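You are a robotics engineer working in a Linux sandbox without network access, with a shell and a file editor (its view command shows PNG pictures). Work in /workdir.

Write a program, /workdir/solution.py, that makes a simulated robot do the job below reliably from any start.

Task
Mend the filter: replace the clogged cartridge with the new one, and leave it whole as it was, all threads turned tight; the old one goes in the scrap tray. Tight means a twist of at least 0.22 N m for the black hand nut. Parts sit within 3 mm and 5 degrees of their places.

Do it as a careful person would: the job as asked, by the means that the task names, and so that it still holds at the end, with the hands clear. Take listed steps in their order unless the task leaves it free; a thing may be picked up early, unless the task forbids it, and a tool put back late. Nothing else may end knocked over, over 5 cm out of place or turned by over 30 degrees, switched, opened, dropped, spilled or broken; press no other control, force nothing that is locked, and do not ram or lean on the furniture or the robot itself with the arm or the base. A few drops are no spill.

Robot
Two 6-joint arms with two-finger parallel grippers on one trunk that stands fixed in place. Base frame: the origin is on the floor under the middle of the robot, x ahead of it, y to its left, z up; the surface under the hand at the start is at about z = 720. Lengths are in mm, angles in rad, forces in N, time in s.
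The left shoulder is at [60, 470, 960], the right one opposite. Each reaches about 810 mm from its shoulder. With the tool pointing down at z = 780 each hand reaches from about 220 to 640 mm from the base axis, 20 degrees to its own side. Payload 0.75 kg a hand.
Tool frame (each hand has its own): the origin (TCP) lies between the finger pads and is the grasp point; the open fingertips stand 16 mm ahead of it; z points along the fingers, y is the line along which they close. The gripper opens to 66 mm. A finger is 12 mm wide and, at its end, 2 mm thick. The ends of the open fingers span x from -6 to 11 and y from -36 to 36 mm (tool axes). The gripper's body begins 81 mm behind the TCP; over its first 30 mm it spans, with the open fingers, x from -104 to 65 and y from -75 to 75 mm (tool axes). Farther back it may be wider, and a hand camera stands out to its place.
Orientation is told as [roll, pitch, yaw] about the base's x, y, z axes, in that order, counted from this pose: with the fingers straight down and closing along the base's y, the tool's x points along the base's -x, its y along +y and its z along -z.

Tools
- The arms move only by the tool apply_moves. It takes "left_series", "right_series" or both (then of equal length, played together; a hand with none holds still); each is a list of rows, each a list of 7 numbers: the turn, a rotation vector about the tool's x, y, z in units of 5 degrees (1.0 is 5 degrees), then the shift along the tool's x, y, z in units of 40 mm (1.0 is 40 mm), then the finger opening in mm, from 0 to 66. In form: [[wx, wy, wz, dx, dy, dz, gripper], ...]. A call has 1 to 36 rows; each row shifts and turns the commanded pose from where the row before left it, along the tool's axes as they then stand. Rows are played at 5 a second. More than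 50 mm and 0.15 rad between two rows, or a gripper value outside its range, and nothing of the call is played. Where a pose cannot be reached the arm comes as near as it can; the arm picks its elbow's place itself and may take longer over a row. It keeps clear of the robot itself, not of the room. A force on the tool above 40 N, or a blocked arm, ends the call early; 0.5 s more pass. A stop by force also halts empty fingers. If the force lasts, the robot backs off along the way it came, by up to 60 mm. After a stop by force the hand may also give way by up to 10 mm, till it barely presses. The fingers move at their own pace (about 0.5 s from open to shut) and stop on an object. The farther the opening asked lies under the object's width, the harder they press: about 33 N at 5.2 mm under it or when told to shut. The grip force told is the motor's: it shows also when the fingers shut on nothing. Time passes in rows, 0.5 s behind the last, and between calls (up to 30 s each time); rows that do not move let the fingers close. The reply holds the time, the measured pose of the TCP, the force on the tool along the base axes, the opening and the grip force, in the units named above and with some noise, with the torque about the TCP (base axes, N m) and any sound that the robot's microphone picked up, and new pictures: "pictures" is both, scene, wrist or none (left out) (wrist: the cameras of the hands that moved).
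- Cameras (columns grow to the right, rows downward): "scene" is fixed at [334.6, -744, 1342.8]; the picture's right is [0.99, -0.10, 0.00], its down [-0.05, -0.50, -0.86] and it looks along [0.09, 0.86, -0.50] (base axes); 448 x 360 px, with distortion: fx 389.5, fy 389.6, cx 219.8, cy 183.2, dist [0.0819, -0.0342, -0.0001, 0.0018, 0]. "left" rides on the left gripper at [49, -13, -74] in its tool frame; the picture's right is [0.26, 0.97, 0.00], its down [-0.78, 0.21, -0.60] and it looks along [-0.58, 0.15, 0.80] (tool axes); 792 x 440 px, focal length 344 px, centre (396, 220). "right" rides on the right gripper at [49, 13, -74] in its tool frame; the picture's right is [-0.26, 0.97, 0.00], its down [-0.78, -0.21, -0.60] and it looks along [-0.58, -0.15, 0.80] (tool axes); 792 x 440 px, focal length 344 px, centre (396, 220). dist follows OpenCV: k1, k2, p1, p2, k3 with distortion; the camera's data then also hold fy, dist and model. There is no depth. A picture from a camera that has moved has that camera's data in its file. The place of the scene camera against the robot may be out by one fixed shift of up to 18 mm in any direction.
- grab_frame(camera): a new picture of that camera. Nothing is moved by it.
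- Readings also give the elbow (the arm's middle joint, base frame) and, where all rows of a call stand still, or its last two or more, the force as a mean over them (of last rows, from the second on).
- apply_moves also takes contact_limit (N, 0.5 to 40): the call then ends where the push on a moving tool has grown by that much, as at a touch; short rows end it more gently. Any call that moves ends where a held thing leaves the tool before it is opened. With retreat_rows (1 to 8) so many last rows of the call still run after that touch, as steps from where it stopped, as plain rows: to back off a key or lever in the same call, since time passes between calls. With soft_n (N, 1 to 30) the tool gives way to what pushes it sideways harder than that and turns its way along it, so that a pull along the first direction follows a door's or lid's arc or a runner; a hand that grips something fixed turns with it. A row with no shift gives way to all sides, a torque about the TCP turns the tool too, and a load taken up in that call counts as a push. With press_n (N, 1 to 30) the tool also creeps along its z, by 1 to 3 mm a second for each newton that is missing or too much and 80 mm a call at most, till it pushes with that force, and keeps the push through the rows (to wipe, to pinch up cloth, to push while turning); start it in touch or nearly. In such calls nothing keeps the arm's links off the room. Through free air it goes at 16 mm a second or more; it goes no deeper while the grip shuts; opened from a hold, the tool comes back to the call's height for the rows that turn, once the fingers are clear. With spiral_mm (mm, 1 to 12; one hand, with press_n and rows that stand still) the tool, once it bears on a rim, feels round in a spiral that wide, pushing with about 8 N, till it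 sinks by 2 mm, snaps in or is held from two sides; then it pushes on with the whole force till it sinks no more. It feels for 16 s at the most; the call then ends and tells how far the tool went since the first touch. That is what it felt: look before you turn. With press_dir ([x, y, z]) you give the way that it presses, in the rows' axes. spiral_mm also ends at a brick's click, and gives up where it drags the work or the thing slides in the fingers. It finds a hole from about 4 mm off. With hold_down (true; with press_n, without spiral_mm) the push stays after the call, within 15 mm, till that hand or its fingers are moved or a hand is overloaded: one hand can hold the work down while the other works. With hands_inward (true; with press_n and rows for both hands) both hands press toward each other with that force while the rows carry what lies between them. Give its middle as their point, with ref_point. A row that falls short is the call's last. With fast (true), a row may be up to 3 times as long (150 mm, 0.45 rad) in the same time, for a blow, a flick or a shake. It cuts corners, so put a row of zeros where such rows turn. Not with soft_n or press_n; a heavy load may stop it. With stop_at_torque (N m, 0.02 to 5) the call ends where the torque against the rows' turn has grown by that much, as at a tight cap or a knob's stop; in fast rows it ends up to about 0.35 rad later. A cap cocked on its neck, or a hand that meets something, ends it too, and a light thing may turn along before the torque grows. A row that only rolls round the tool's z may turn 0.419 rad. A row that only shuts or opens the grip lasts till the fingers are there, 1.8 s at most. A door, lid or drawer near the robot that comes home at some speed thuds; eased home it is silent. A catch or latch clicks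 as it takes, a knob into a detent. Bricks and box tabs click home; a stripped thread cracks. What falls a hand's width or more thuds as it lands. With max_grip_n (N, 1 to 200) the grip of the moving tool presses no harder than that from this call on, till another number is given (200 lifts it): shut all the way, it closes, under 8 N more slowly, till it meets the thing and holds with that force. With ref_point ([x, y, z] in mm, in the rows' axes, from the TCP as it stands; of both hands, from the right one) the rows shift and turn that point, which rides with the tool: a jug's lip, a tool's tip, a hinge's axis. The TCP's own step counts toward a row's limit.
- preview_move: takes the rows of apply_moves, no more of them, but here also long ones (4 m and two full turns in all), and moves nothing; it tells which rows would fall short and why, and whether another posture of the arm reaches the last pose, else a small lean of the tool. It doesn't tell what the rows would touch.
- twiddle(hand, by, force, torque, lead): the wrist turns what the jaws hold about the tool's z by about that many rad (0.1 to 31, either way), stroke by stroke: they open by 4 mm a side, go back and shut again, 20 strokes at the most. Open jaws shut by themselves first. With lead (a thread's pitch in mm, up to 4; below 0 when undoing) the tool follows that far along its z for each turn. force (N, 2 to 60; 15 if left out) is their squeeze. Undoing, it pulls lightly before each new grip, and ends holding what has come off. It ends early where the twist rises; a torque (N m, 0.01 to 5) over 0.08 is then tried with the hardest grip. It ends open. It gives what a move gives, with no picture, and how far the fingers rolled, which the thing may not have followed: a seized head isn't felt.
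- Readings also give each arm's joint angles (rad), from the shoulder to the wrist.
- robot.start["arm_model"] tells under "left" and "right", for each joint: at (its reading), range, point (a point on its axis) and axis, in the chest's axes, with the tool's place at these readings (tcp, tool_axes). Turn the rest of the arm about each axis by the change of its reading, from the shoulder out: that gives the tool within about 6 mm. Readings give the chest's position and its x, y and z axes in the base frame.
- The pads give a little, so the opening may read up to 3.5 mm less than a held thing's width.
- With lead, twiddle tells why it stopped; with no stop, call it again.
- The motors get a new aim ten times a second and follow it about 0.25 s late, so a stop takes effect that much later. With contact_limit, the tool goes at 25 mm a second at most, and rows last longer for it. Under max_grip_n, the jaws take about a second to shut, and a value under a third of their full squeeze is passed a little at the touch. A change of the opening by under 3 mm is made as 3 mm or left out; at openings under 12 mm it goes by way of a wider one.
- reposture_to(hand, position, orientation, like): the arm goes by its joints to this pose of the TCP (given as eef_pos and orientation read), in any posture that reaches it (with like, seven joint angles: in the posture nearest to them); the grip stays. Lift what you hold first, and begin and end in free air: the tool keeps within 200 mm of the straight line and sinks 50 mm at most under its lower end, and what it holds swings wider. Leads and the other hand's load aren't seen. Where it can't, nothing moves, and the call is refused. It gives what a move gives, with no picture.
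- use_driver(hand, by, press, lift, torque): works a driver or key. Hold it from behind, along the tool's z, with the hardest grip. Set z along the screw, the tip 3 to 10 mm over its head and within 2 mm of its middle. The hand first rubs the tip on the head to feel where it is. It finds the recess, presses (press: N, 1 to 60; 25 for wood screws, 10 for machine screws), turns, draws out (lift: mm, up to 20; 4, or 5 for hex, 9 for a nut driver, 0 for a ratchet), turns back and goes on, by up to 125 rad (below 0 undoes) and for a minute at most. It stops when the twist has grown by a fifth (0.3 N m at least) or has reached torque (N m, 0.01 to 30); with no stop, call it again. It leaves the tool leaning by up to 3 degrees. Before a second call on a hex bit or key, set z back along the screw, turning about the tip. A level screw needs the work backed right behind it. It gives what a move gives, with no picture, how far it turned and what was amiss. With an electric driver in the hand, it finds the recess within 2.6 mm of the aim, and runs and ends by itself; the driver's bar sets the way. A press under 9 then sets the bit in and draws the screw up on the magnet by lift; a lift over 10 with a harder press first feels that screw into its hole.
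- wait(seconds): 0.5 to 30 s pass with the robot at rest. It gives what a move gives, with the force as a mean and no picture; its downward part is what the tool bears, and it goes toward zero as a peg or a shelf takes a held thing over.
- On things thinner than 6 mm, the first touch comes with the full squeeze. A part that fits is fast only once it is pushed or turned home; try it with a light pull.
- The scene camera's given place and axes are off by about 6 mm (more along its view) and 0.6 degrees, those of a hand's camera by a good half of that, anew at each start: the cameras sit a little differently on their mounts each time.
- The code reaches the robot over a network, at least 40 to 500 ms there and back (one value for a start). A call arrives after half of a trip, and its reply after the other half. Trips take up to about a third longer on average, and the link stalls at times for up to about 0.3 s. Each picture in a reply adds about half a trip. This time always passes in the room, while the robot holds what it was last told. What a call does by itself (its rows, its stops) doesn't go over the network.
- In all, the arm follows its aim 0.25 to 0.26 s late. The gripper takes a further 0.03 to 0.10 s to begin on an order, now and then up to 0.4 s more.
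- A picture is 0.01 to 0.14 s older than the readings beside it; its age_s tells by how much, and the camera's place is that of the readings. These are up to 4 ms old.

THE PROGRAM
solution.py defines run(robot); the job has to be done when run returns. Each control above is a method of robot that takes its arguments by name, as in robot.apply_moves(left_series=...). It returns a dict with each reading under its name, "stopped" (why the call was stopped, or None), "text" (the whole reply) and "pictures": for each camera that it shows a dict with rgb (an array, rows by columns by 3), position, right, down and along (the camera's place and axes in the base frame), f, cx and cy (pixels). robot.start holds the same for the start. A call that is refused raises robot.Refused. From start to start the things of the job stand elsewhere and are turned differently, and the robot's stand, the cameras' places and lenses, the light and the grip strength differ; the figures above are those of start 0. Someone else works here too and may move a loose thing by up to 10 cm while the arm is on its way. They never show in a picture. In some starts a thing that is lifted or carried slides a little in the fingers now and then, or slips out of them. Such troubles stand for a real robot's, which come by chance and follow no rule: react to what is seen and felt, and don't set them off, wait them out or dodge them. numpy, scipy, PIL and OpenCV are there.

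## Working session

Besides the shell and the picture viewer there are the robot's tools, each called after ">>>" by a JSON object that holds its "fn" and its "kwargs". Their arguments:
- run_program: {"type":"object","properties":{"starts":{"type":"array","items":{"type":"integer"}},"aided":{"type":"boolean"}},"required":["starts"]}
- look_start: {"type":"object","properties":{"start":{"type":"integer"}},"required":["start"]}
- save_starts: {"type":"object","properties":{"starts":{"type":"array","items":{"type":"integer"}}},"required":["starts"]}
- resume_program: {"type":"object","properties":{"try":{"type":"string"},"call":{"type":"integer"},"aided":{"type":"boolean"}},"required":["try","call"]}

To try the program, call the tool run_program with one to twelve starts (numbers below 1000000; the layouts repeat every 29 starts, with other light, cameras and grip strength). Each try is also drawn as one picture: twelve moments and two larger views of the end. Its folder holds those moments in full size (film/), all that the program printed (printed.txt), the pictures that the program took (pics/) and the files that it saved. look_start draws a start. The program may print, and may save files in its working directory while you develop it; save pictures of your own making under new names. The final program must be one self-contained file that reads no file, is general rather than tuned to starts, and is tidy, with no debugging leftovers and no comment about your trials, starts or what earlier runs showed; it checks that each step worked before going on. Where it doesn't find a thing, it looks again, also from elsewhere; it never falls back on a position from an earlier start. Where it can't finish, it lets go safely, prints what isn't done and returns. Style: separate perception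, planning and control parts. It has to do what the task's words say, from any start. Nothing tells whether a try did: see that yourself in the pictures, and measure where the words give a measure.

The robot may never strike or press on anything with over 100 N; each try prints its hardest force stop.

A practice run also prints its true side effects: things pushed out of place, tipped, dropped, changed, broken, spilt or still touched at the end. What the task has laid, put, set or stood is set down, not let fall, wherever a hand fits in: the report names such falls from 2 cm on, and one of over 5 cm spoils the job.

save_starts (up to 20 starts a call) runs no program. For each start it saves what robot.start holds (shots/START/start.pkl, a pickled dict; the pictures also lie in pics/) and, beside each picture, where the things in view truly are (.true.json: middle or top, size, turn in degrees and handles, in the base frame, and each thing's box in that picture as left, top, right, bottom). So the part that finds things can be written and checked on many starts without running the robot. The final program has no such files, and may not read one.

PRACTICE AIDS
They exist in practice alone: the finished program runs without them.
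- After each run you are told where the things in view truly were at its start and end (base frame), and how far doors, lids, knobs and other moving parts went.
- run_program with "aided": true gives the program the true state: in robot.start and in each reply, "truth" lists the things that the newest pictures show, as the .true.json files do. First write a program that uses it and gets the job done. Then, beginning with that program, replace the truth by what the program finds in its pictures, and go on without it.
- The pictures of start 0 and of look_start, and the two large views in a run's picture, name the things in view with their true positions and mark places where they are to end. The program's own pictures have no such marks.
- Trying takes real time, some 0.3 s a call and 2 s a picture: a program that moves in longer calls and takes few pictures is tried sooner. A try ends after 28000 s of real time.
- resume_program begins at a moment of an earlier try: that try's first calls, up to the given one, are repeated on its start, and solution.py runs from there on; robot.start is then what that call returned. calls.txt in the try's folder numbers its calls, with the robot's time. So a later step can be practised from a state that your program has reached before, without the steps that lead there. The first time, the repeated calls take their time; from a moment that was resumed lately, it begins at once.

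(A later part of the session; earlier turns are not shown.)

View /workdir/start0/pics/000_scene.png

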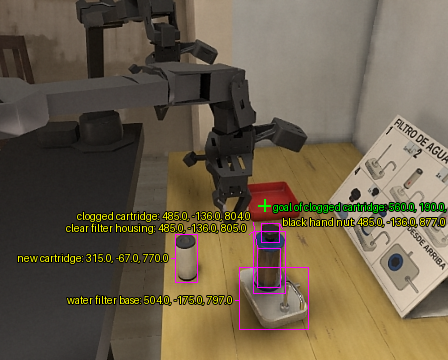

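```bash
cd /workdir; cat dev/cal.py dev/fing2.py dev/tab.py dev/ov.py dev/mont.py; python3 dev/tab.py; cat shots/0/pics/*scene.true.json | head -120
```

```text
import sys; sys.path.insert(0,'dev'); from eng import *
from scipy.optimize import least_squares
C=pickle.load(open('dev/cams_%s.pkl'%sys.argv[1],'rb'))
def grav(K,q):
    p,R,J=K.fk(q,True); Jw=J[:3]-np.cross(J[3:].T,R[:,2]*110).T
    return -Jw[2]/1000
SETS=[]
for run in sorted({c['run'] for c in C}):
    L=pickle.load(open(f'runs/{run}/log.pkl','rb'))
    for h in SH:
        K=Kin(L[0][2],h); S=[]; qs=[(i,np.array(d[h+'_joint angles'])[K.J]) for i,(n,k,d) in enumerate(L) if h+'_eef_pos' in d]
        for c in C:
            if c['run']!=run or c['h']!=h or c['med']>.25: continue
            j=max(n for n,(i,q) in enumerate(qs) if i<=c['i']); d=L[qs[j][0]][2]; p=L[c['i']][2]['pictures'][h]; cam=cam_of(p)
            pr,Rr=np.array(d[h+'_eef_pos']),rpy2R(d[h+'_orientation']); q=K.ik(pr,Rr,qs[j][1])[0]; _,_,J=K.fk(q,True)
            Jc=J.copy(); Jc[:3]+=np.cross(J[3:].T,cam.pos-pr).T; Jc[:3]/=1000
            e=np.r_[c['pos']-cam.pos,1000*logv(c['R']@cam.R.T)]
            sg=np.zeros(6)
            for a,b in zip(qs[:j],qs[1:j+1]): sg=np.clip(sg+(b[1]-a[1])/.005,-1,1)
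            S.append(dict(e=e,Jc=Jc,q=q,g=grav(K,q),sg=sg,R=Rr,pos=cam.pos,cov=c['cov']*.3+np.diag([.3,.3,.3,1,1,1])**2,p=pr))
        SETS.append((run,h,S))
def design(s,terms):
    A=[];n=[]
    if 'off' in terms: A.append(s['Jc'][:,:5]); n+=['o%d'%j for j in range(5)]
    if 'mount' in terms: M=np.zeros((6,6)); M[:3,:3]=s['R']; M[3:,3:]=s['R']; A.append(M); n+=['mx','my','mz','ma','mb','mc']
    if 'flex' in terms: A.append((s['Jc']*s['g'])[:,[1,2,4]]); n+=['f1','f2','f4']
    if 'flex3' in terms: A.append((s['Jc']*s['g'])[:,[3]]); n+=['f3']
    if 'back' in terms: A.append(s['Jc']*s['sg']); n+=['b%d'%j for j in range(6)]
    if 'gsign' in terms: A.append((s['Jc']*np.tanh(s['g']/.01))[:,[3,4]]); n+=['s3','s4']
    if 'scale' in terms: A.append(s['Jc']*(s['q']-[.8,.5,1.2,0,1,0])); n+=['k%d'%j for j in range(6)]
    if 'base' in terms: M=np.eye(6); M[:3,3:]=np.cross(np.eye(3),s['pos']-[60,0,960]).T/1000; A.append(M[:,:5]); n+=['X','Y','Z','A','B']
    return np.hstack(A),n
if __name__=='__main__':
  for terms in sys.argv[2:]:
    terms=terms.split(','); print('==',terms)
    for run,h,S in SETS:
        W=[np.linalg.cholesky(np.linalg.inv(s['cov'])).T for s in S]
        A=np.vstack([w@design(s,terms)[0] for w,s in zip(W,S)]); y=np.concatenate([w@s['e'] for w,s in zip(W,S)])
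        c=np.linalg.solve(A.T@A+np.eye(A.shape[1])*1e-4,A.T@y); r=np.array([s['e']-design(s,terms)[0]@c for s in S])
        print(run,h,len(S),'raw',np.sqrt(np.mean([s['e']**2 for s in S],0)).round(0),'res',r.std(0).round(1),'chi',np.std(y-A@c).round(2))
        print('    ',' '.join('%s %.1f'%x for x in zip(design(S[0],terms)[1],c)))
import sys; sys.path.insert(0,'dev'); from eng import *
from scipy.optimize import least_squares
V,NOM=pickle.load(open('dev/fv.pkl','rb'))
# points (x, outward y, z): A lower rear, B, C, D upper rear
P0=np.array([[14,12,-18],[7,1,16],[-3,0,16],[-9,0,-25.]])
def poly(P,gap,side): return np.c_[P[:,0],side*(gap/2+P[:,1]),P[:,2]]
def camv(h,x): c=NOM[h]; return Cam(c.pos+x[:3],rod(x[3:]/1000)@c.R)
def meas(v,P,x,rng):
    cam=camv(v['h'],x); out=[]; img=cv2.GaussianBlur(v['rgb'].astype(np.float32),(0,0),.7).mean(2); lg=np.log(img+25)
    for side in (1,-1):
        X=poly(P[int(side*NOM[v['h']].pos[1]>0)],v['gap'],side); px=cam.px(X)
        for k in range(3):
            d=px[k+1]-px[k]; Ln=np.linalg.norm(d); fr=np.arange(4,Ln-3,5 if k!=1 else 2)/Ln; p=px[k]+d*fr[:,None]; n=np.array([d[1],-d[0]])/Ln; n*=np.sign(n@(px[k]/2+px[k+1]/2-px.mean(0))); n=np.tile(n,(len(p),1))
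            if not len(p): continue
            s,pr=profiles(lg if rng>3 else img,p,n,rng+1); g=pr[:,2:]-pr[:,:-2]; s=s[1:-1]; i=np.clip(g.argmax(1),1,len(s)-2); r=np.arange(len(i)); a,b,c=g[r,i-1],g[r,i],g[r,i+1]
            off=s[i]+.5*np.clip((a-c)/(2*np.minimum(a-2*b+c,-1e-6)),-1,1); ok=(b>(.06 if rng>3 else 6))&(np.abs(off)<rng)&(p>3).all(1)&(p<[788,436]).all(1)
            out.append((side,k,fr[ok],(p+n*off[:,None])[ok],n[ok]))
    return out
def res(v,M,P,x):
    cam=camv(v['h'],x); o=[]
    for side,k,fr,p,n in M:
        X=poly(P[int(side*NOM[v['h']].pos[1]>0)],v['gap'],side); o.append(((cam.px(X[k]+(X[k+1]-X[k])*fr[:,None])-p)*n).sum(1))
    return np.concatenate(o)
# start from hand-picked lines of one camera
pick={66:{1:[(0,290),(280,317),(279,285),(150,78)],-1:[(700,147),(502,262),(489,237),(520,60)]},35:{1:[(125,262),(336,302),(333,272),(215,5)],-1:[(650,155),(455,273),(443,247),(468,10)]}}
def f(z):
    P=z[:12].reshape(4,3); cam=camv('right',z[12:]); o=[]
    for g,S in pick.items():
        for side,pts in S.items():
            q=np.array([791,439])-np.array(pts); px=cam.px(poly(P,g,side)); o+=list((px[1:3]-q[1:3]).ravel())
            for a,b in((0,1),(3,2)): d=q[a]-q[b]; o.append(np.array([d[1],-d[0]])@(px[a]-q[b])/np.linalg.norm(d))
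    return np.r_[o,(P[:,2]-P0[:,2])*3,(P-P0).ravel()/10,z[12:]/[2,2,2,5,5,5]]
z=least_squares(f,np.r_[P0.ravel(),np.zeros(6)]); print(z.x[:12].reshape(4,3),z.x[12:],z.fun[:24].std())
P=np.array([z.x[:12].reshape(4,3)]*2); Pi=P.copy(); X={v['id']:np.zeros(6) for v in V}; pr=np.array([2,2,2,5,5,5.])
for it,rng in enumerate((25,20,12,8,5,4,2.5,2,2,2,2)):
    H=np.zeros((24,24));b=np.zeros(24); sc=max(.5,rng/4); allr=[]
    for id in X:
        vs=[v for v in V if v['id']==id]; Ms=[meas(v,P,X[id],rng) for v in vs]; R=lambda P,x:np.concatenate([res(v,M,P,x) for v,M in zip(vs,Ms)])
        for k in range(3):
            r=R(P,X[id]); Jc=np.array([(R(P,X[id]+d*.01)-r)/.01 for d in np.eye(6)]).T; w=1/(1+(r/sc)**2)/sc**2/8; A=Jc.T@(Jc*w[:,None])+np.diag(pr**-2); bc=Jc.T@(w*r)+X[id]/pr**2
            if k<2: X[id]=X[id]-np.linalg.solve(A,bc)
        J=np.array([(R(P+d.reshape(2,4,3)*.01,X[id])-r)/.01 for d in np.eye(24)]).T; B=Jc.T@(J*w[:,None]); H+=J.T@(J*w[:,None])-B.T@np.linalg.solve(A,B); b+=J.T@(w*r)-B.T@np.linalg.solve(A,bc); allr.append(np.median(np.abs(r)))
    pp=np.tile([[3,3,.05],[3,3,3],[3,3,3],[3,3,.05]],(2,1)).ravel(); T=np.c_[np.eye(12),-np.eye(12)]
    if it>1: P=P-np.linalg.solve(H+np.diag(pp**-2.)+T.T@T,b+(P-Pi).ravel()/pp**2+T.T@T@P.ravel()).reshape(2,4,3)
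print(P,np.round(allr,2)); XX=np.array(list(X.values())); print(XX.mean(0),XX.std(0),np.abs(XX).max(0))
for id in [(20,'left'),(20,'right'),(25,'left'),(25,'right')]: print(id,X[id])
import json,pickle,numpy as np,cv2
for s in range(29):
    d=pickle.load(open(f'shots/{s}/start.pkl','rb'))
    T={}
    for c in ['scene','left','right']:
        try:
            for t in json.load(open(f'shots/{s}/pics/000_{c}.true.json'))['things']: T.setdefault(t['name'],t)
        except Exception as e: print(e)
    print(s,'L',d['left_eef_pos'],'R',d['right_eef_pos'],'cam',d['pictures']['scene']['position'],d['pictures']['scene']['rgb'].shape, d['pictures']['scene']['f'], d['pictures']['scene'].get('model'), d['pictures']['left']['rgb'].shape,d['pictures']['left']['f'], d['chest position'])
    for n,t in T.items(): print('    ',n,t.get('centre',t.get('top')),t['size'],t['yaw'],t.get('foot_top_z'))
ims=[cv2.cvtColor(pickle.load(open(f'shots/{s}/start.pkl','rb'))['pictures']['scene']['rgb'],cv2.COLOR_RGB2BGR) for s in range(29)]
for i,im in enumerate(ims): cv2.putText(im,str(i),(5,25),0,0.8,(0,255,255),2)
ims=[cv2.resize(i,(448,360)) for i in ims]+[np.zeros((360,448,3),np.uint8)]*7
for k in range(3):
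    cv2.imwrite(f'dev/sheet{k}.png',np.vstack([np.hstack(ims[k*12+r*4:k*12+r*4+4]) for r in range(3)]))
import sys,pickle,cv2,numpy as np
sys.path.insert(0,'dev'); from lib import *
def load(run):
    L=pickle.load(open(f'runs/{run}/log.pkl','rb'))
    for n,k,d in L:
        for c,p in d['pictures'].items(): p['rgb']=cv2.imdecode(p['png'],1)[...,::-1].copy()
    return L
def proj(p,X):
    Rc=np.array([p['right'],p['down'],p['along']]); c=(np.asarray(X)-p['position'])@Rc.T
    return c[...,:2]/c[...,2:]*p['f']+[p['cx'],p['cy']]
def circ(c,r,z):
    a=np.linspace(0,2*np.pi,60); return np.c_[c[0]+r*np.cos(a),c[1]+r*np.sin(a),0*a+z]
if __name__=='__main__':
    L=load(sys.argv[1]); ims=[]
    for n,k,d in L[1:]:
        for c,p in d['pictures'].items():
            if c=='scene': continue
            im=p['rgb'][...,::-1].copy()
            for X in [circ((485,-136),30,864),circ((485,-136),30,746),circ((485,-136),18,890),circ((315,-67),22,820),circ((315,-67),22,720)]:
                cv2.polylines(im,[np.int32(np.clip(proj(p,X),-5000,5000)*16)],True,(0,255,0),1,16,4)
            ims.append(im[::-1,::-1])
    ims=[ims[i] for i in (1,2,3,5,6,7)]
    cv2.imwrite('dev/m.png',cv2.resize(np.vstack([np.hstack(ims[i:i+2]) for i in range(0,6,2)]),None,fx=.7,fy=.7,interpolation=cv2.INTER_AREA))
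import sys,cv2,numpy as np
out=sys.argv[1]; cols=int(sys.argv[2]); sc=float(sys.argv[3]); ims=[]
for f in sys.argv[4:]:
    im=cv2.imread(f)
    if 'left' in f.split('/')[-1] or 'right' in f.split('/')[-1]: im=im[::-1,::-1].copy()
    im=cv2.resize(im,None,fx=sc,fy=sc,interpolation=cv2.INTER_AREA if sc<1 else cv2.INTER_CUBIC)
    cv2.putText(im,f.split('/')[-1][:-4],(3,14),0,0.5,(0,255,255),1); ims.append(im)
H=max(i.shape[0] for i in ims);W=max(i.shape[1] for i in ims)
ims=[np.pad(i,((0,H-i.shape[0]),(0,W-i.shape[1]),(0,0))) for i in ims]
while len(ims)%cols: ims.append(np.zeros((H,W,3),np.uint8))
cv2.imwrite(out,np.vstack([np.hstack(ims[i:i+cols]) for i in range(0,len(ims),cols)]))
0 L [281.1, 65.9, 1071.0] R [389.2, -238.1, 1014.7] cam [ 334.6 -744.  1342.8] (360, 448, 3) 389.5 radial (440, 792, 3) 343.8 [0.1, -0.3, 960.0]
     water filter base [504.0, -175.0, 797.0] [195.0, 118.0, 154.0] -76.0 [720.0, 874.0]
     new cartridge [315.0, -67.0, 770.0] [44.0, 44.0, 100.0] 46.0 [720.0, 820.0]
     clear filter housing [485.0, -136.0, 805.0] [60.0, 60.0, 118.0] -76.0 [746.0, 864.0]
     black hand nut [485.0, -136.0, 877.0] [37.0, 37.0, 26.0] -76.0 [864.0, 890.0]
     clogged cartridge [485.0, -136.0, 804.0] [44.0, 44.0, 100.0] -76.0 [754.0, 854.0]
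     filter scrap [560.0, 190.0, 724.0] [144.0, 134.0] -87.0 None
1 L [323.9, 140.7, 1014.3] R [321.1, -146.7, 1014.5] cam [ 135.4 -774.6 1728.8] (360, 448, 3) 478.9 radial (440, 792, 3) 343.8 [-0.1, 0.1, 960.0]
     water filter base [436.0, -91.0, 797.0] [195.0, 118.0, 154.0] -117.0 [720.0, 874.0]
     new cartridge [578.0, -118.0, 770.0] [44.0, 44.0, 100.0] 101.0 [720.0, 820.0]
     clear filter housing [448.0, -49.0, 805.0] [60.0, 60.0, 118.0] -117.0 [746.0, 864.0]
     black hand nut [448.0, -49.0, 877.0] [37.0, 37.0, 26.0] -117.0 [864.0, 890.0]
     clogged cartridge [448.0, -49.0, 804.0] [44.0, 44.0, 100.0] -117.0 [754.0, 854.0]
     filter scrap [610.0, 140.0, 724.0] [144.0, 134.0] -87.0 None
     scrap tray [610.0, 140.0, 737.0] [150.0, 140.0, 35.0] -87.0 [720.0, 755.0]
2 L [386.1, 231.2, 1047.5] R [279.6, -70.9, 1085.2] cam [ 124.9 -560.1 1404.2] (360, 448, 3) 399.6 radial (440, 792, 3) 343.8 [0.1, -0.0, 959.8]
     water filter base [434.0, 51.0, 797.0] [195.0, 118.0, 154.0] -76.0 [720.0, 874.0]
     new cartridge [611.0, -106.0, 770.0] [44.0, 44.0, 100.0] -146.0 [720.0, 820.0]
     clear filter housing [415.0, 91.0, 805.0] [60.0, 60.0, 118.0] -76.0 [746.0, 864.0]
     black hand nut [415.0, 91.0, 877.0] [37.0, 37.0, 26.0] -76.0 [864.0, 890.0]
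     clogged cartridge [415.0, 91.0, 804.0] [44.0, 44.0, 100.0] -76.0 [754.0, 854.0]
     filter scrap [610.0, 240.0, 724.0] [144.0, 134.0] -87.0 None
     scrap tray [610.0, 240.0, 737.0] [150.0, 140.0, 35.0] -87.0 [720.0, 755.0]
3 L [340.8, 90.1, 1013.1] R [262.0, -121.4, 1075.2] cam [ 269.   -94.5 1740.6] (360, 448, 3) 327.3 radial (440, 792, 3) 343.8 [-0.0, 0.0, 959.9]
     water filter base [388.0, -73.0, 797.0] [195.0, 118.0, 154.0] -86.0 [720.0, 874.0]
     new cartridge [464.0, -263.0, 770.0] [44.0, 44.0, 100.0] -143.0 [720.0, 820.0]
     clear filter housing [376.0, -31.0, 805.0] [60.0, 60.0, 118.0] -86.0 [746.0, 864.0]
     black hand nut [376.0, -31.0, 877.0] [37.0, 37.0, 26.0] -86.0 [864.0, 890.0]
     clogged cartridge [376.0, -31.0, 804.0] [44.0, 44.0, 100.0] -86.0 [754.0, 854.0]
     filter scrap [560.0, 140.0, 724.0] [144.0, 134.0] -87.0 None
     scrap tray [560.0, 140.0, 737.0] [150.0, 140.0, 35.0] -87.0 [720.0, 755.0]
4 L [348.0, 231.2, 1065.7] R [327.7, -129.9, 1014.4] cam [ -57.9 -400.4 1313.4] (360, 448, 3) 478.9 radial (440, 792, 3) 343.8 [0.2, 0.1, 960.0]
     water filter base [435.0, 21.0, 797.0] [195.0, 118.0, 154.0] -98.0 [720.0, 874.0]
     new cartridge [541.0, -156.0, 770.0] [44.0, 44.0, 100.0] -56.0 [720.0, 820.0]
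     clear filter housing [432.0, 65.0, 805.0] [60.0, 60.0, 118.0] -98.0 [746.0, 864.0]
     black hand nut [432.0, 65.0, 877.0] [37.0, 37.0, 26.0] -98.0 [864.0, 890.0]
     clogged cartridge [432.0, 65.0, 804.0] [44.0, 44.0, 100.0] -98.0 [754.0, 854.0]
     filter scrap [560.0, 290.0, 724.0] [144.0, 134.0] -87.0 None
     scrap tray [560.0, 290.0, 737.0] [150.0, 140.0, 35.0] -87.0 [720.0, 755.0]
5 L [414.9, 348.8, 1057.7] R [277.1, -79.6, 1067.0] cam [ 384.6 -438.4 1539.3] (360, 448, 3) 409.0 radial (440, 792, 3) 343.8 [-0.1, -0.0, 960.1]
     water filter base [511.0, 73.0, 797.0] [195.0, 118.0, 154.0] -122.0 [720.0, 874.0]
     new cartridge [413.0, -91.0, 770.0] [44.0, 44.0, 100.0] -1.0 [720.0, 820.0]
     clear filter housing [526.0, 114.0, 805.0] [60.0, 60.0, 118.0] -122.0 [746.0, 864.0]
     black hand nut [526.0, 114.0, 877.0] [37.0, 37.0, 26.0] -122.0 [864.0, 890.0]
     clogged cartridge [526.0, 114.0, 804.0] [44.0, 44.0, 100.0] -122.0 [754.0, 854.0]
     filter scrap [610.0, 290.0, 724.0] [144.0, 134.0] -87.0 None
     scrap tray [610.0, 290.0, 737.0] [150.0, 140.0, 35.0] -87.0 [720.0, 755.0]
6 L [353.7, 221.6, 1043.1] R [336.5, -104.0, 1013.6] cam [ 256.8 -623.  1329.1] (360, 448, 3) 410.3 radial (440, 792, 3) 343.8 [0.2, 0.1, 959.9]
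     water filter base [465.0, 19.0, 797.0] [195.0, 118.0, 154.0] -78.0 [720.0, 874.0]
     new cartridge [453.0, -216.0, 770.0] [44.0, 44.0, 100.0] -22.0 [720.0, 820.0]
     clear filter housing [447.0, 59.0, 805.0] [60.0, 60.0, 118.0] -78.0 [746.0, 864.0]
     black hand nut [447.0, 59.0, 877.0] [37.0, 37.0, 26.0] -78.0 [864.0, 890.0]
     clogged cartridge [447.0, 59.0, 804.0] [44.0, 44.0, 100.0] -78.0 [754.0, 854.0]
     filter scrap [510.0, 290.0, 724.0] [144.0, 134.0] -87.0 None
     scrap tray [510.0, 290.0, 737.0] [150.0, 140.0, 35.0] -87.0 [720.0, 755.0]
7 L [375.6, 181.5, 1014.0] R [335.1, -108.8, 1013.8] cam [ 195.2 -162.6 1680.7] (360, 448, 3) 470.7 radial (440, 792, 3) 343.8 [-0.1, -0.1, 960.0]
     water filter base [396.0, 7.0, 797.0] [195.0, 118.0, 154.0] -113.0 [720.0, 874.0]
     new cartridge [539.0, -143.0, 770.0] [44.0, 44.0, 100.0] 178.0 [720.0, 820.0]
     clear filter housing [405.0, 50.0, 805.0] [60.0, 60.0, 118.0] -113.0 [746.0, 864.0]
     black hand nut [405.0, 50.0, 877.0] [37.0, 37.0, 26.0] -113.0 [864.0, 890.0]
     clogged cartridge [405.0, 50.0, 804.0] [44.0, 44.0, 100.0] -113.0 [754.0, 854.0]
     filter scrap [510.0, 240.0, 724.0] [144.0, 134.0] -87.0 None
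     scrap tray [510.0, 240.0, 737.0] [150.0, 140.0, 35.0] -87.0 [720.0, 755.0]
< truncated lines 200-210 >
...720.0, 874.0]
     new cartridge [688.0, -212.0, 770.0] [44.0, 44.0, 100.0] 33.0 [720.0, 820.0]
     clear filter housing [419.0, -94.0, 805.0] [60.0, 60.0, 118.0] -73.0 [746.0, 864.0]
     black hand nut [419.0, -94.0, 877.0] [37.0, 37.0, 26.0] -73.0 [864.0, 890.0]
     clogged cartridge [419.0, -94.0, 804.0] [44.0, 44.0, 100.0] -73.0 [754.0, 854.0]
     filter scrap [610.0, 190.0, 724.0] [144.0, 134.0] -87.0 None
     scrap tray [610.0, 190.0, 737.0] [150.0, 140.0, 35.0] -87.0 [720.0, 755.0]
10 L [371.9, 189.3, 1014.3] R [333.2, -113.2, 1013.6] cam [ -28.2 -568.7 1860.6] (360, 448, 3) 478.9 radial (440, 792, 3) 343.8 [0.1, 0.0, 960.0]
     water filter base [414.0, 44.0, 797.0] [195.0, 118.0, 154.0] -68.0 [720.0, 874.0]
     new cartridge [599.0, -105.0, 770.0] [44.0, 44.0, 100.0] 66.0 [720.0, 820.0]
     clear filter housing [390.0, 81.0, 805.0] [60.0, 60.0, 118.0] -68.0 [746.0, 864.0]
     black hand nut [390.0, 81.0, 877.0] [37.0, 37.0, 26.0] -68.0 [864.0, 890.0]
     clogged cartridge [390.0, 81.0, 804.0] [44.0, 44.0, 100.0] -68.0 [754.0, 854.0]
     filter scrap [610.0, 140.0, 724.0] [144.0, 134.0] -87.0 None
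     scrap tray [610.0, 140.0, 737.0] [150.0, 140.0, 35.0] -87.0 [720.0, 755.0]
11 L [335.1, 110.8, 1013.4] R [269.3, -103.3, 1058.5] cam [ 174.3 -680.3 1321.3] (360, 448, 3) 402.2 radial (440, 792, 3) 343.8 [0.0, -0.2, 959.9]
     water filter base [439.0, -14.0, 797.0] [195.0, 118.0, 154.0] -76.0 [720.0, 874.0]
     new cartridge [400.0, -295.0, 770.0] [44.0, 44.0, 100.0] -80.0 [720.0, 820.0]
     clear filter housing [419.0, 25.0, 805.0] [60.0, 60.0, 118.0] -76.0 [746.0, 864.0]
     black hand nut [419.0, 26.0, 877.0] [37.0, 37.0, 26.0] -76.0 [864.0, 890.0]
     clogged cartridge [419.0, 25.0, 804.0] [44.0, 44.0, 100.0] -76.0 [754.0, 854.0]
     filter scrap [560.0, 190.0, 724.0] [144.0, 134.0] -87.0 None
     scrap tray [560.0, 190.0, 737.0] [150.0, 140.0, 35.0] -87.0 [720.0, 755.0]
12 L [285.8, 41.0, 1077.1] R [352.5, -289.8, 1082.1] cam [ 265.3 -735.2 1356.7] (360, 448, 3) 449.6 radial (440, 792, 3) 343.8 [-0.0, 0.1, 960.0]
     water filter base [441.0, -273.0, 797.0] [195.0, 118.0, 154.0] -122.0 [720.0, 874.0]
     new cartridge [529.0, -64.0, 770.0] [44.0, 44.0, 100.0] -27.0 [720.0, 820.0]
     clear filter housing [456.0, -232.0, 805.0] [60.0, 60.0, 118.0] -122.0 [746.0, 864.0]
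     black hand nut [456.0, -232.0, 877.0] [37.0, 37.0, 26.0] -122.0 [864.0, 890.0]
     clogged cartridge [456.0, -232.0, 804.0] [44.0, 44.0, 100.0] -122.0 [754.0, 854.0]
     filter scrap [610.0, 190.0, 724.0] [144.0, 134.0] -87.0 None
13 L [287.9, -2.6, 1012.9] R [398.6, -308.4, 1068.2] cam [ -28.4 -402.8 1528.5] (360, 448, 3) 473.0 radial (440, 792, 3) 343.8 [-0.2, -0.0, 960.0]
     water filter base [346.0, -227.0, 797.0] [195.0, 118.0, 154.0] -134.0 [720.0, 874.0]
     new cartridge [373.0, -46.0, 770.0] [44.0, 44.0, 100.0] 110.0 [720.0, 820.0]
     clear filter housing [369.0, -190.0, 805.0] [60.0, 60.0, 118.0] -134.0 [746.0, 864.0]
     black hand nut [369.0, -190.0, 877.0] [37.0, 37.0, 26.0] -134.0 [864.0, 890.0]
     clogged cartridge [369.0, -190.0, 804.0] [44.0, 44.0, 100.0] -134.0 [754.0, 854.0]
     filter scrap [460.0, 140.0, 724.0] [144.0, 134.0] -87.0 None
     scrap tray [460.0, 140.0, 737.0] [150.0, 140.0, 35.0] -87.0 [720.0, 755.0]
     leaflet [648.0, -196.0, 853.0] [420.0, 193.0, 265.0] -108.0 [720.0, 985.0]
14 L [395.4, 469.3, 1035.3] R [426.2, -416.1, 1087.4] cam [ 131.1 -723.2 1404.9] (360, 448, 3) 459.1 radial (440, 792, 3) 343.8 [-0.0, 0.0, 960.2]
     water filter base [334.0, -253.0, 797.0] [195.0, 118.0, 154.0] -116.0 [720.0, 874.0]
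     new cartridge [498.0, -166.0, 770.0] [44.0, 44.0, 100.0] 131.0 [720.0, 820.0]
     clear filter housing [345.0, -211.0, 805.0] [60.0, 60.0, 118.0] -116.0 [746.0, 864.0]
     black hand nut [345.0, -211.0, 877.0] [37.0, 37.0, 26.0] -116.0 [864.0, 890.0]
     clogged cartridge [345.0, -211.0, 804.0] [44.0, 44.0, 100.0] -116.0 [754.0, 854.0]
     filter scrap [346.0, -22.0, 724.0] [144.0, 134.0] -87.0 None
15 L [385.7, 286.9, 1078.8] R [269.6, -103.1, 1061.0] cam [ 196.  -564.3 1397.2] (360, 448, 3) 413.8 radial (440, 792, 3) 343.8 [-0.1, 0.1, 960.1]
     water filter base [507.0, 69.0, 797.0] [195.0, 118.0, 154.0] -136.0 [720.0, 874.0]
     new cartridge [561.0, -261.0, 770.0] [44.0, 44.0, 100.0] 149.0 [720.0, 820.0]
     clear filter housing [531.0, 105.0, 805.0] [60.0, 60.0, 118.0] -136.0 [746.0, 864.0]
     black hand nut [531.0, 105.0, 877.0] [37.0, 37.0, 26.0] -136.0 [864.0, 890.0]
     clogged cartridge [531.0, 105.0, 804.0] [44.0, 44.0, 100.0] -136.0 [754.0, 854.0]
     filter scrap [610.0, 290.0, 724.0] [144.0, 134.0] -87.0 None
     scrap tray [610.0, 290.0, 737.0] [150.0, 140.0, 35.0] -87.0 [720.0, 755.0]
16 L [320.9, 146.9, 1014.4] R [271.5, -98.4, 1071.9] cam [-194.9 -461.4 1287.3] (360, 448, 3) 478.9 radial (440, 792, 3) 343.8 [-0.1, 0.0, 959.9]
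     water filter base [359.0, -20.0, 797.0] [195.0, 118.0, 154.0] -134.0 [720.0, 874.0]
     new cartridge [451.0, -216.0, 770.0] [44.0, 44.0, 100.0] 165.0 [720.0, 820.0]
     clear filter housing [382.0, 17.0, 805.0] [60.0, 60.0, 118.0] -134.0 [746.0, 864.0]
     black hand nut [382.0, 17.0, 877.0] [37.0, 37.0, 26.0] -134.0 [864.0, 890.0]
     clogged cartridge [382.0, 17.0, 804.0] [44.0, 44.0, 100.0] -134.0 [754.0, 854.0]
     filter scrap [560.0, 190.0, 724.0] [144.0, 134.0] -87.0 None
     scrap tray [560.0, 190.0, 737.0] [150.0, 140.0, 35.0] -87.0 [720.0, 755.0]
17 L [287.7, -0.5, 1040.8] R [286.8, -207.4, 1138.8] cam [ 296.4 -768.  1433.9] (360, 448, 3) 416.0 radial (440, 792, 3) 343.8 [-0.0, 0.0, 960.0]
     water filter base [401.0, -185.0, 797.0] [195.0, 118.0, 154.0] -116.0 [720.0, 874.0]
     new cartridge [536.0, -413.0, 770.0] [44.0, 44.0, 100.0] 149.0 [720.0, 820.0]
     clear filter housing [412.0, -143.0, 805.0] [60.0, 60.0, 118.0] -116.0 [746.0, 864.0]
     black hand nut [412.0, -143.0, 877.0] [37.0, 37.0, 26.0] -116.0 [864.0, 890.0]
     clogged cartridge [412.0, -143.0, 804.0] [44.0, 44.0, 100.0] -116.0 [754.0, 854.0]
     filter scrap [510.0, 140.0, 724.0] [144.0, 134.0] -87.0 None
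     scrap tray [510.0, 140.0, 737.0] [150.0, 140.0, 35.0] -87.0 [720.0, 755.0]
18 L [299.9, 187.7, 1100.6] R [337.7, -100.9, 1013.3] cam [ 144.2  860.2 1708.9] (360, 448, 3) 478.9 radial (440, 792, 3) 343.8 [-0.1, 0.2, 960.1]
     water filter base [441.0, 5.0, 797.0] [195.0, 118.0, 154.0] -110.0 [720.0, 874.0]
     new cartridge [511.0, -210.0, 770.0] [44.0, 44.0, 100.0] -101.0 [720.0, 820.0]
     clear filter housing [447.0, 49.0, 805.0] [60.0, 60.0, 118.0] -110.0 [746.0, 864.0]
     black hand nut [447.0, 49.0, 877.0] [37.0, 37.0, 26.0] -110.0 [864.0, 890.0]
     clogged cartridge [447.0, 49.0, 804.0] [44.0, 44.0, 100.0] -110.0 [754.0, 854.0]
     filter scrap [560.0, 290.0, 724.0] [144.0, 134.0] -87.0 None
19 L [320.2, 148.4, 1014.1] R [322.0, -143.0, 1014.0] cam [-126.5   20.  1473.1] (360, 448, 3) 191.8 radial (440, 792, 3) 343.8 [-0.0, 0.1, 959.9]
     water filter base [396.0, -88.0, 797.0] [195.0, 118.0, 154.0] -77.0 [720.0, 874.0]
     new cartridge [547.0, -131.0, 770.0] [44.0, 44.0, 100.0] 50.0 [720.0, 820.0]
     clear filter housing [377.0, -48.0, 805.0] [60.0, 60.0, 118.0] -77.0 [746.0, 864.0]
     black hand nut [377.0, -48.0, 877.0] [37.0, 37.0, 26.0] -77.0 [864.0, 890.0]
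     clogged cartridge [377.0, -48.0, 804.0] [44.0, 44.0, 100.0] -77.0 [754.0, 854.0]
     filter scrap [560.0, 240.0, 724.0] [144.0, 134.0] -87.0 None
     scrap tray [560.0, 240.0, 737.0] [150.0, 140.0, 35.0] -87.0 [720.0, 755.0]
20 L [334.7, 110.0, 1013.8] R [269.3, -102.9, 1077.9] cam [ 228.3 -718.9 1484. ] (360, 448, 3) 478.9 radial (440, 792, 3) 343.8 [-0.1, 0.1, 960.1]
     water filter base [361.0, -37.0, 797.0] [195.0, 118.0, 154.0] -113.0 [720.0, 874.0]
     new cartridge [523.0, -115.0, 770.0] [44.0, 44.0, 100.0] 85.0 [720.0, 820.0]
     clear filter housing [369.0, 6.0, 805.0] [60.0, 60.0, 118.0] -113.0 [746.0, 864.0]
     black hand nut [369.0, 6.0, 877.0] [37.0, 37.0, 26.0] -113.0 [864.0, 890.0]
     clogged cartridge [369.0, 6.0, 804.0] [44.0, 44.0, 100.0] -113.0 [754.0, 854.0]
     filter scrap [560.0, 90.0, 724.0] [144.0, 134.0] -87.0 None
     scrap tray [560.0, 90.0, 737.0] [150.0, 140.0, 35.0] -87.0 [720.0, 755.0]
21 L [290.8, 201.2, 1114.2] R [335.0, -108.7, 1013.8] cam [ 260.9  733.1 1414.3] (360, 448, 3) 422.0 radial (440, 792, 3) 343.8 [-0.1, 0.3, 960.0]
     water filter base [406.0, 13.0, 797.0] [195.0, 118.0, 154.0] -126.0 [720.0, 874.0]
     new cartridge [532.0, -149.0, 770.0] [44.0, 44.0, 100.0] -138.0 [720.0, 820.0]
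     clear filter housing [423.0, 53.0, 805.0] [60.0, 60.0, 118.0] -126.0 [746.0, 864.0]
     black hand nut [423.0, 53.0, 877.0] [37.0, 37.0, 26.0] -126.0 [864.0, 890.0]
     clogged cartridge [423.0, 53.0, 804.0] [44.0, 44.0, 100.0] -126.0 [754.0, 854.0]
     filter scrap [560.0, 290.0, 724.0] [144.0, 134.0] -87.0 None
22 L [301.0, 185.6, 1111.1] R [344.0, -77.1, 1012.8] cam [ 306.2 -399.1 1583. ] (360, 448, 3) 398.8 radial (440, 792, 3) 343.8 [0.2, -0.1, 960.0]
     water filter base [483.0, 7.0, 797.0] [195.0, 118.0, 154.0] -61.0 [720.0, 874.0]
     new cartridge [289.0, -64.0, 770.0] [44.0, 44.0, 100.0] -170.0 [720.0, 820.0]
     clear filter housing [454.0, 40.0, 805.0] [60.0, 60.0, 118.0] -61.0 [746.0, 864.0]
     black hand nut [454.0, 40.0, 877.0] [37.0, 37.0, 26.0] -61.0 [864.0, 890.0]
     clogged cartridge [454.0, 40.0, 804.0] [44.0, 44.0, 100.0] -61.0 [754.0, 854.0]
     filter scrap [510.0, 240.0, 724.0] [144.0, 134.0] -87.0 None
     scrap tray [510.0, 240.0, 737.0] [150.0, 140.0, 35.0] -87.0 [720.0, 755.0]
23 L [367.1, 199.3, 1044.4] R [273.0, -93.6, 1059.7] cam [ 237.3 -512.7 1524.4] (360, 448, 3) 403.8 radial (440, 792, 3) 343.8 [-0.1, -0.1, 959.8]
     water filter base [354.0, -25.0, 797.0] [195.0, 118.0, 154.0] -84.0 [720.0, 874.0]
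     new cartridge [489.0, -20.0, 770.0] [44.0, 44.0, 100.0] 130.0 [720.0, 820.0]
     clear filter housing [341.0, 17.0, 805.0] [60.0, 60.0, 118.0] -84.0 [746.0, 864.0]
     black hand nut [341.0, 17.0, 877.0] [37.0, 37.0, 26.0] -84.0 [864.0, 890.0]
     clogged cartridge [341.0, 17.0, 804.0] [44.0, 44.0, 100.0] -84.0 [754.0, 854.0]
     filter scrap [510.0, 240.0, 724.0] [144.0, 134.0] -87.0 None
     scrap tray [510.0, 240.0, 737.0] [150.0, 140.0, 35.0] -87.0 [720.0, 755.0]
24 L [320.1, 149.1, 1014.6] R [274.1, -89.9, 1052.1] cam [  81.1 -876.9 1559.8] (360, 448, 3) 478.9 radial (440, 792, 3) 343.8 [-0.1, -0.1, 959.9]
     water filter base [390.0, 3.0, 797.0] [195.0, 118.0, 154.0] -67.0 [720.0, 874.0]
     new cartridge [609.0, -183.0, 770.0] [44.0, 44.0, 100.0] -111.0 [720.0, 820.0]
     clear filter housing [365.0, 39.0, 805.0] [60.0, 60.0, 118.0] -67.0 [746.0, 864.0]
     black hand nut [365.0, 39.0, 877.0] [37.0, 37.0, 26.0] -67.0 [864.0, 890.0]
     clogged cartridge [365.0, 39.0, 804.0] [44.0, 44.0, 100.0] -67.0 [754.0, 854.0]
     filter scrap [510.0, 240.0, 724.0] [144.0, 134.0] -87.0 None
     scrap tray [510.0, 240.0, 737.0] [150.0, 140.0, 35.0] -87.0 [720.0, 755.0]
25 L [332.5, 118.7, 1014.4] R [321.6, -144.8, 1064.3] cam [ 285.4 -699.8 1319.6] (360, 448, 3) 410.2 radial (440, 792, 3) 343.8 [-0.1, 0.2, 960.2]
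     water filter base [388.0, -113.0, 797.0] [195.0, 118.0, 154.0] -107.0 [720.0, 874.0]
     new cartridge [519.0, -47.0, 770.0] [44.0, 44.0, 100.0] -173.0 [720.0, 820.0]
     clear filter housing [392.0, -69.0, 805.0] [60.0, 60.0, 118.0] -107.0 [746.0, 864.0]
     black hand nut [392.0, -69.0, 877.0] [37.0, 37.0, 26.0] -107.0 [864.0, 890.0]
     clogged cartridge [392.0, -69.0, 804.0] [44.0, 44.0, 100.0] -107.0 [754.0, 854.0]
     filter scrap [560.0, 140.0, 724.0] [144.0, 134.0] -87.0 None
     scrap tray [560.0, 140.0, 737.0] [150.0, 140.0, 35.0] -87.0 [720.0, 755.0]
26 L [350.7, 31.5, 1012.3] R [365.1, -315.2, 1119.7] cam [ 449.2 -764.4 1378.1] (360, 448, 3) 440.7 radial (440, 792, 3) 343.8 [0.1, 0.0, 960.3]
     water filter base [541.0, -270.0, 797.0] [195.0, 118.0, 154.0] -70.0 [720.0, 874.0]
     new cartridge [461.0, -4.0, 770.0] [44.0, 44.0, 100.0] 34.0 [720.0, 820.0]
     clear filter housing [518.0, -232.0, 805.0] [60.0, 60.0, 118.0] -70.0 [746.0, 864.0]
     black hand nut [518.0, -232.0, 877.0] [37.0, 37.0, 26.0] -70.0 [864.0, 890.0]
     clogged cartridge [518.0, -232.0, 804.0] [44.0, 44.0, 100.0] -70.0 [754.0, 854.0]
     filter scrap [610.0, 90.0, 724.0] [144.0, 134.0] -87.0 None
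     scrap tray [610.0, 90.0, 737.0] [150.0, 140.0, 35.0] -87.0 [720.0, 755.0]
27 L [342.6, 84.2, 1013.7] R [284.5, -210.2, 1139.2] cam [ 369.4 -666.7 1480.2] (360, 448, 3) 401.1 radial (440, 792, 3) 343.8 [0.1, -0.0, 960.1]
     water filter base [456.0, -157.0, 797.0] [195.0, 118.0, 154.0] -98.0 [720.0, 874.0]
     new cartridge [687.0, -171.0, 770.0] [44.0, 44.0, 100.0] 7.0 [720.0, 820.0]
     clear filter housing [454.0, -113.0, 805.0] [60.0, 60.0, 118.0] -98.0 [746.0, 864.0]
     black hand nut [454.0, -113.0, 877.0] [37.0, 37.0, 26.0] -98.0 [864.0, 890.0]
     clogged cartridge [454.0, -113.0, 804.0] [44.0, 44.0, 100.0] -98.0 [754.0, 854.0]
     filter scrap [610.0, 140.0, 724.0] [144.0, 134.0] -87.0 None
     scrap tray [610.0, 140.0, 737.0] [150.0, 140.0, 35.0] -87.0 [720.0, 755.0]
28 L [336.6, 105.7, 1013.8] R [271.3, -99.0, 1080.6] cam [ 171.2 -899.  1718.6] (360, 448, 3) 478.9 radial (440, 792, 3) 343.8 [0.1, 0.0, 959.9]
     water filter base [367.0, -34.0, 797.0] [195.0, 118.0, 154.0] -77.0 [720.0, 874.0]
     new cartridge [504.0, -272.0, 770.0] [44.0, 44.0, 100.0] -164.0 [720.0, 820.0]
     clear filter housing [349.0, 5.0, 805.0] [60.0, 60.0, 118.0] -77.0 [746.0, 864.0]
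     black hand nut [349.0, 5.0, 877.0] [37.0, 37.0, 26.0] -77.0 [864.0, 890.0]
     clogged cartridge [349.0, 5.0, 804.0] [44.0, 44.0, 100.0] -77.0 [754.0, 854.0]
     filter scrap [560.0, 190.0, 724.0] [144.0, 134.0] -87.0 None
     scrap tray [560.0, 190.0, 737.0] [150.0, 140.0, 35.0] -87.0 [720.0, 755.0]
{"time_s": 0.0, "things": [{"name": "water filter base", "centre": [504.0, -175.0, 797.0], "size": [195.0, 118.0, 154.0], "yaw": -76.0, "tilt": 0, "foot_top_z": [720.0, 874.0], "box": [239, 267, 308, 329]}, {"name": "new cartridge", "centre": [315.0, -67.0, 770.0], "size": [44.0, 44.0, 100.0], "yaw": 46.0, "tilt": 0, "foot_top_z": [720.0, 820.0], "box": [175, 234, 197, 282]}, {"name": "clear filter housing", "centre": [485.0, -136.0, 805.0], "size": [60.0, 60.0, 118.0], "yaw": -76.0, "tilt": 0, "foot_top_z": [746.0, 864.0], "box": [253, 231, 285, 293]}, {"name": "black hand nut", "centre": [485.0, -136.0, 877.0], "size": [37.0, 37.0, 26.0], "yaw": -76.0, "tilt": 0, "foot_top_z": [864.0, 890.0], "box": [261, 223, 279, 242]}, {"name": "clogged cartridge", "centre": [485.0, -136.0, 804.0], "size": [44.0, 44.0, 100.0], "yaw": -76.0, "tilt": 0, "foot_top_z": [754.0, 854.0], "box": [257, 248, 280, 287]}, {"name": "filter scrap", "top": [560.0, 190.0, 724.0], "size": [144.0, 134.0], "yaw": -87.0}]}
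```

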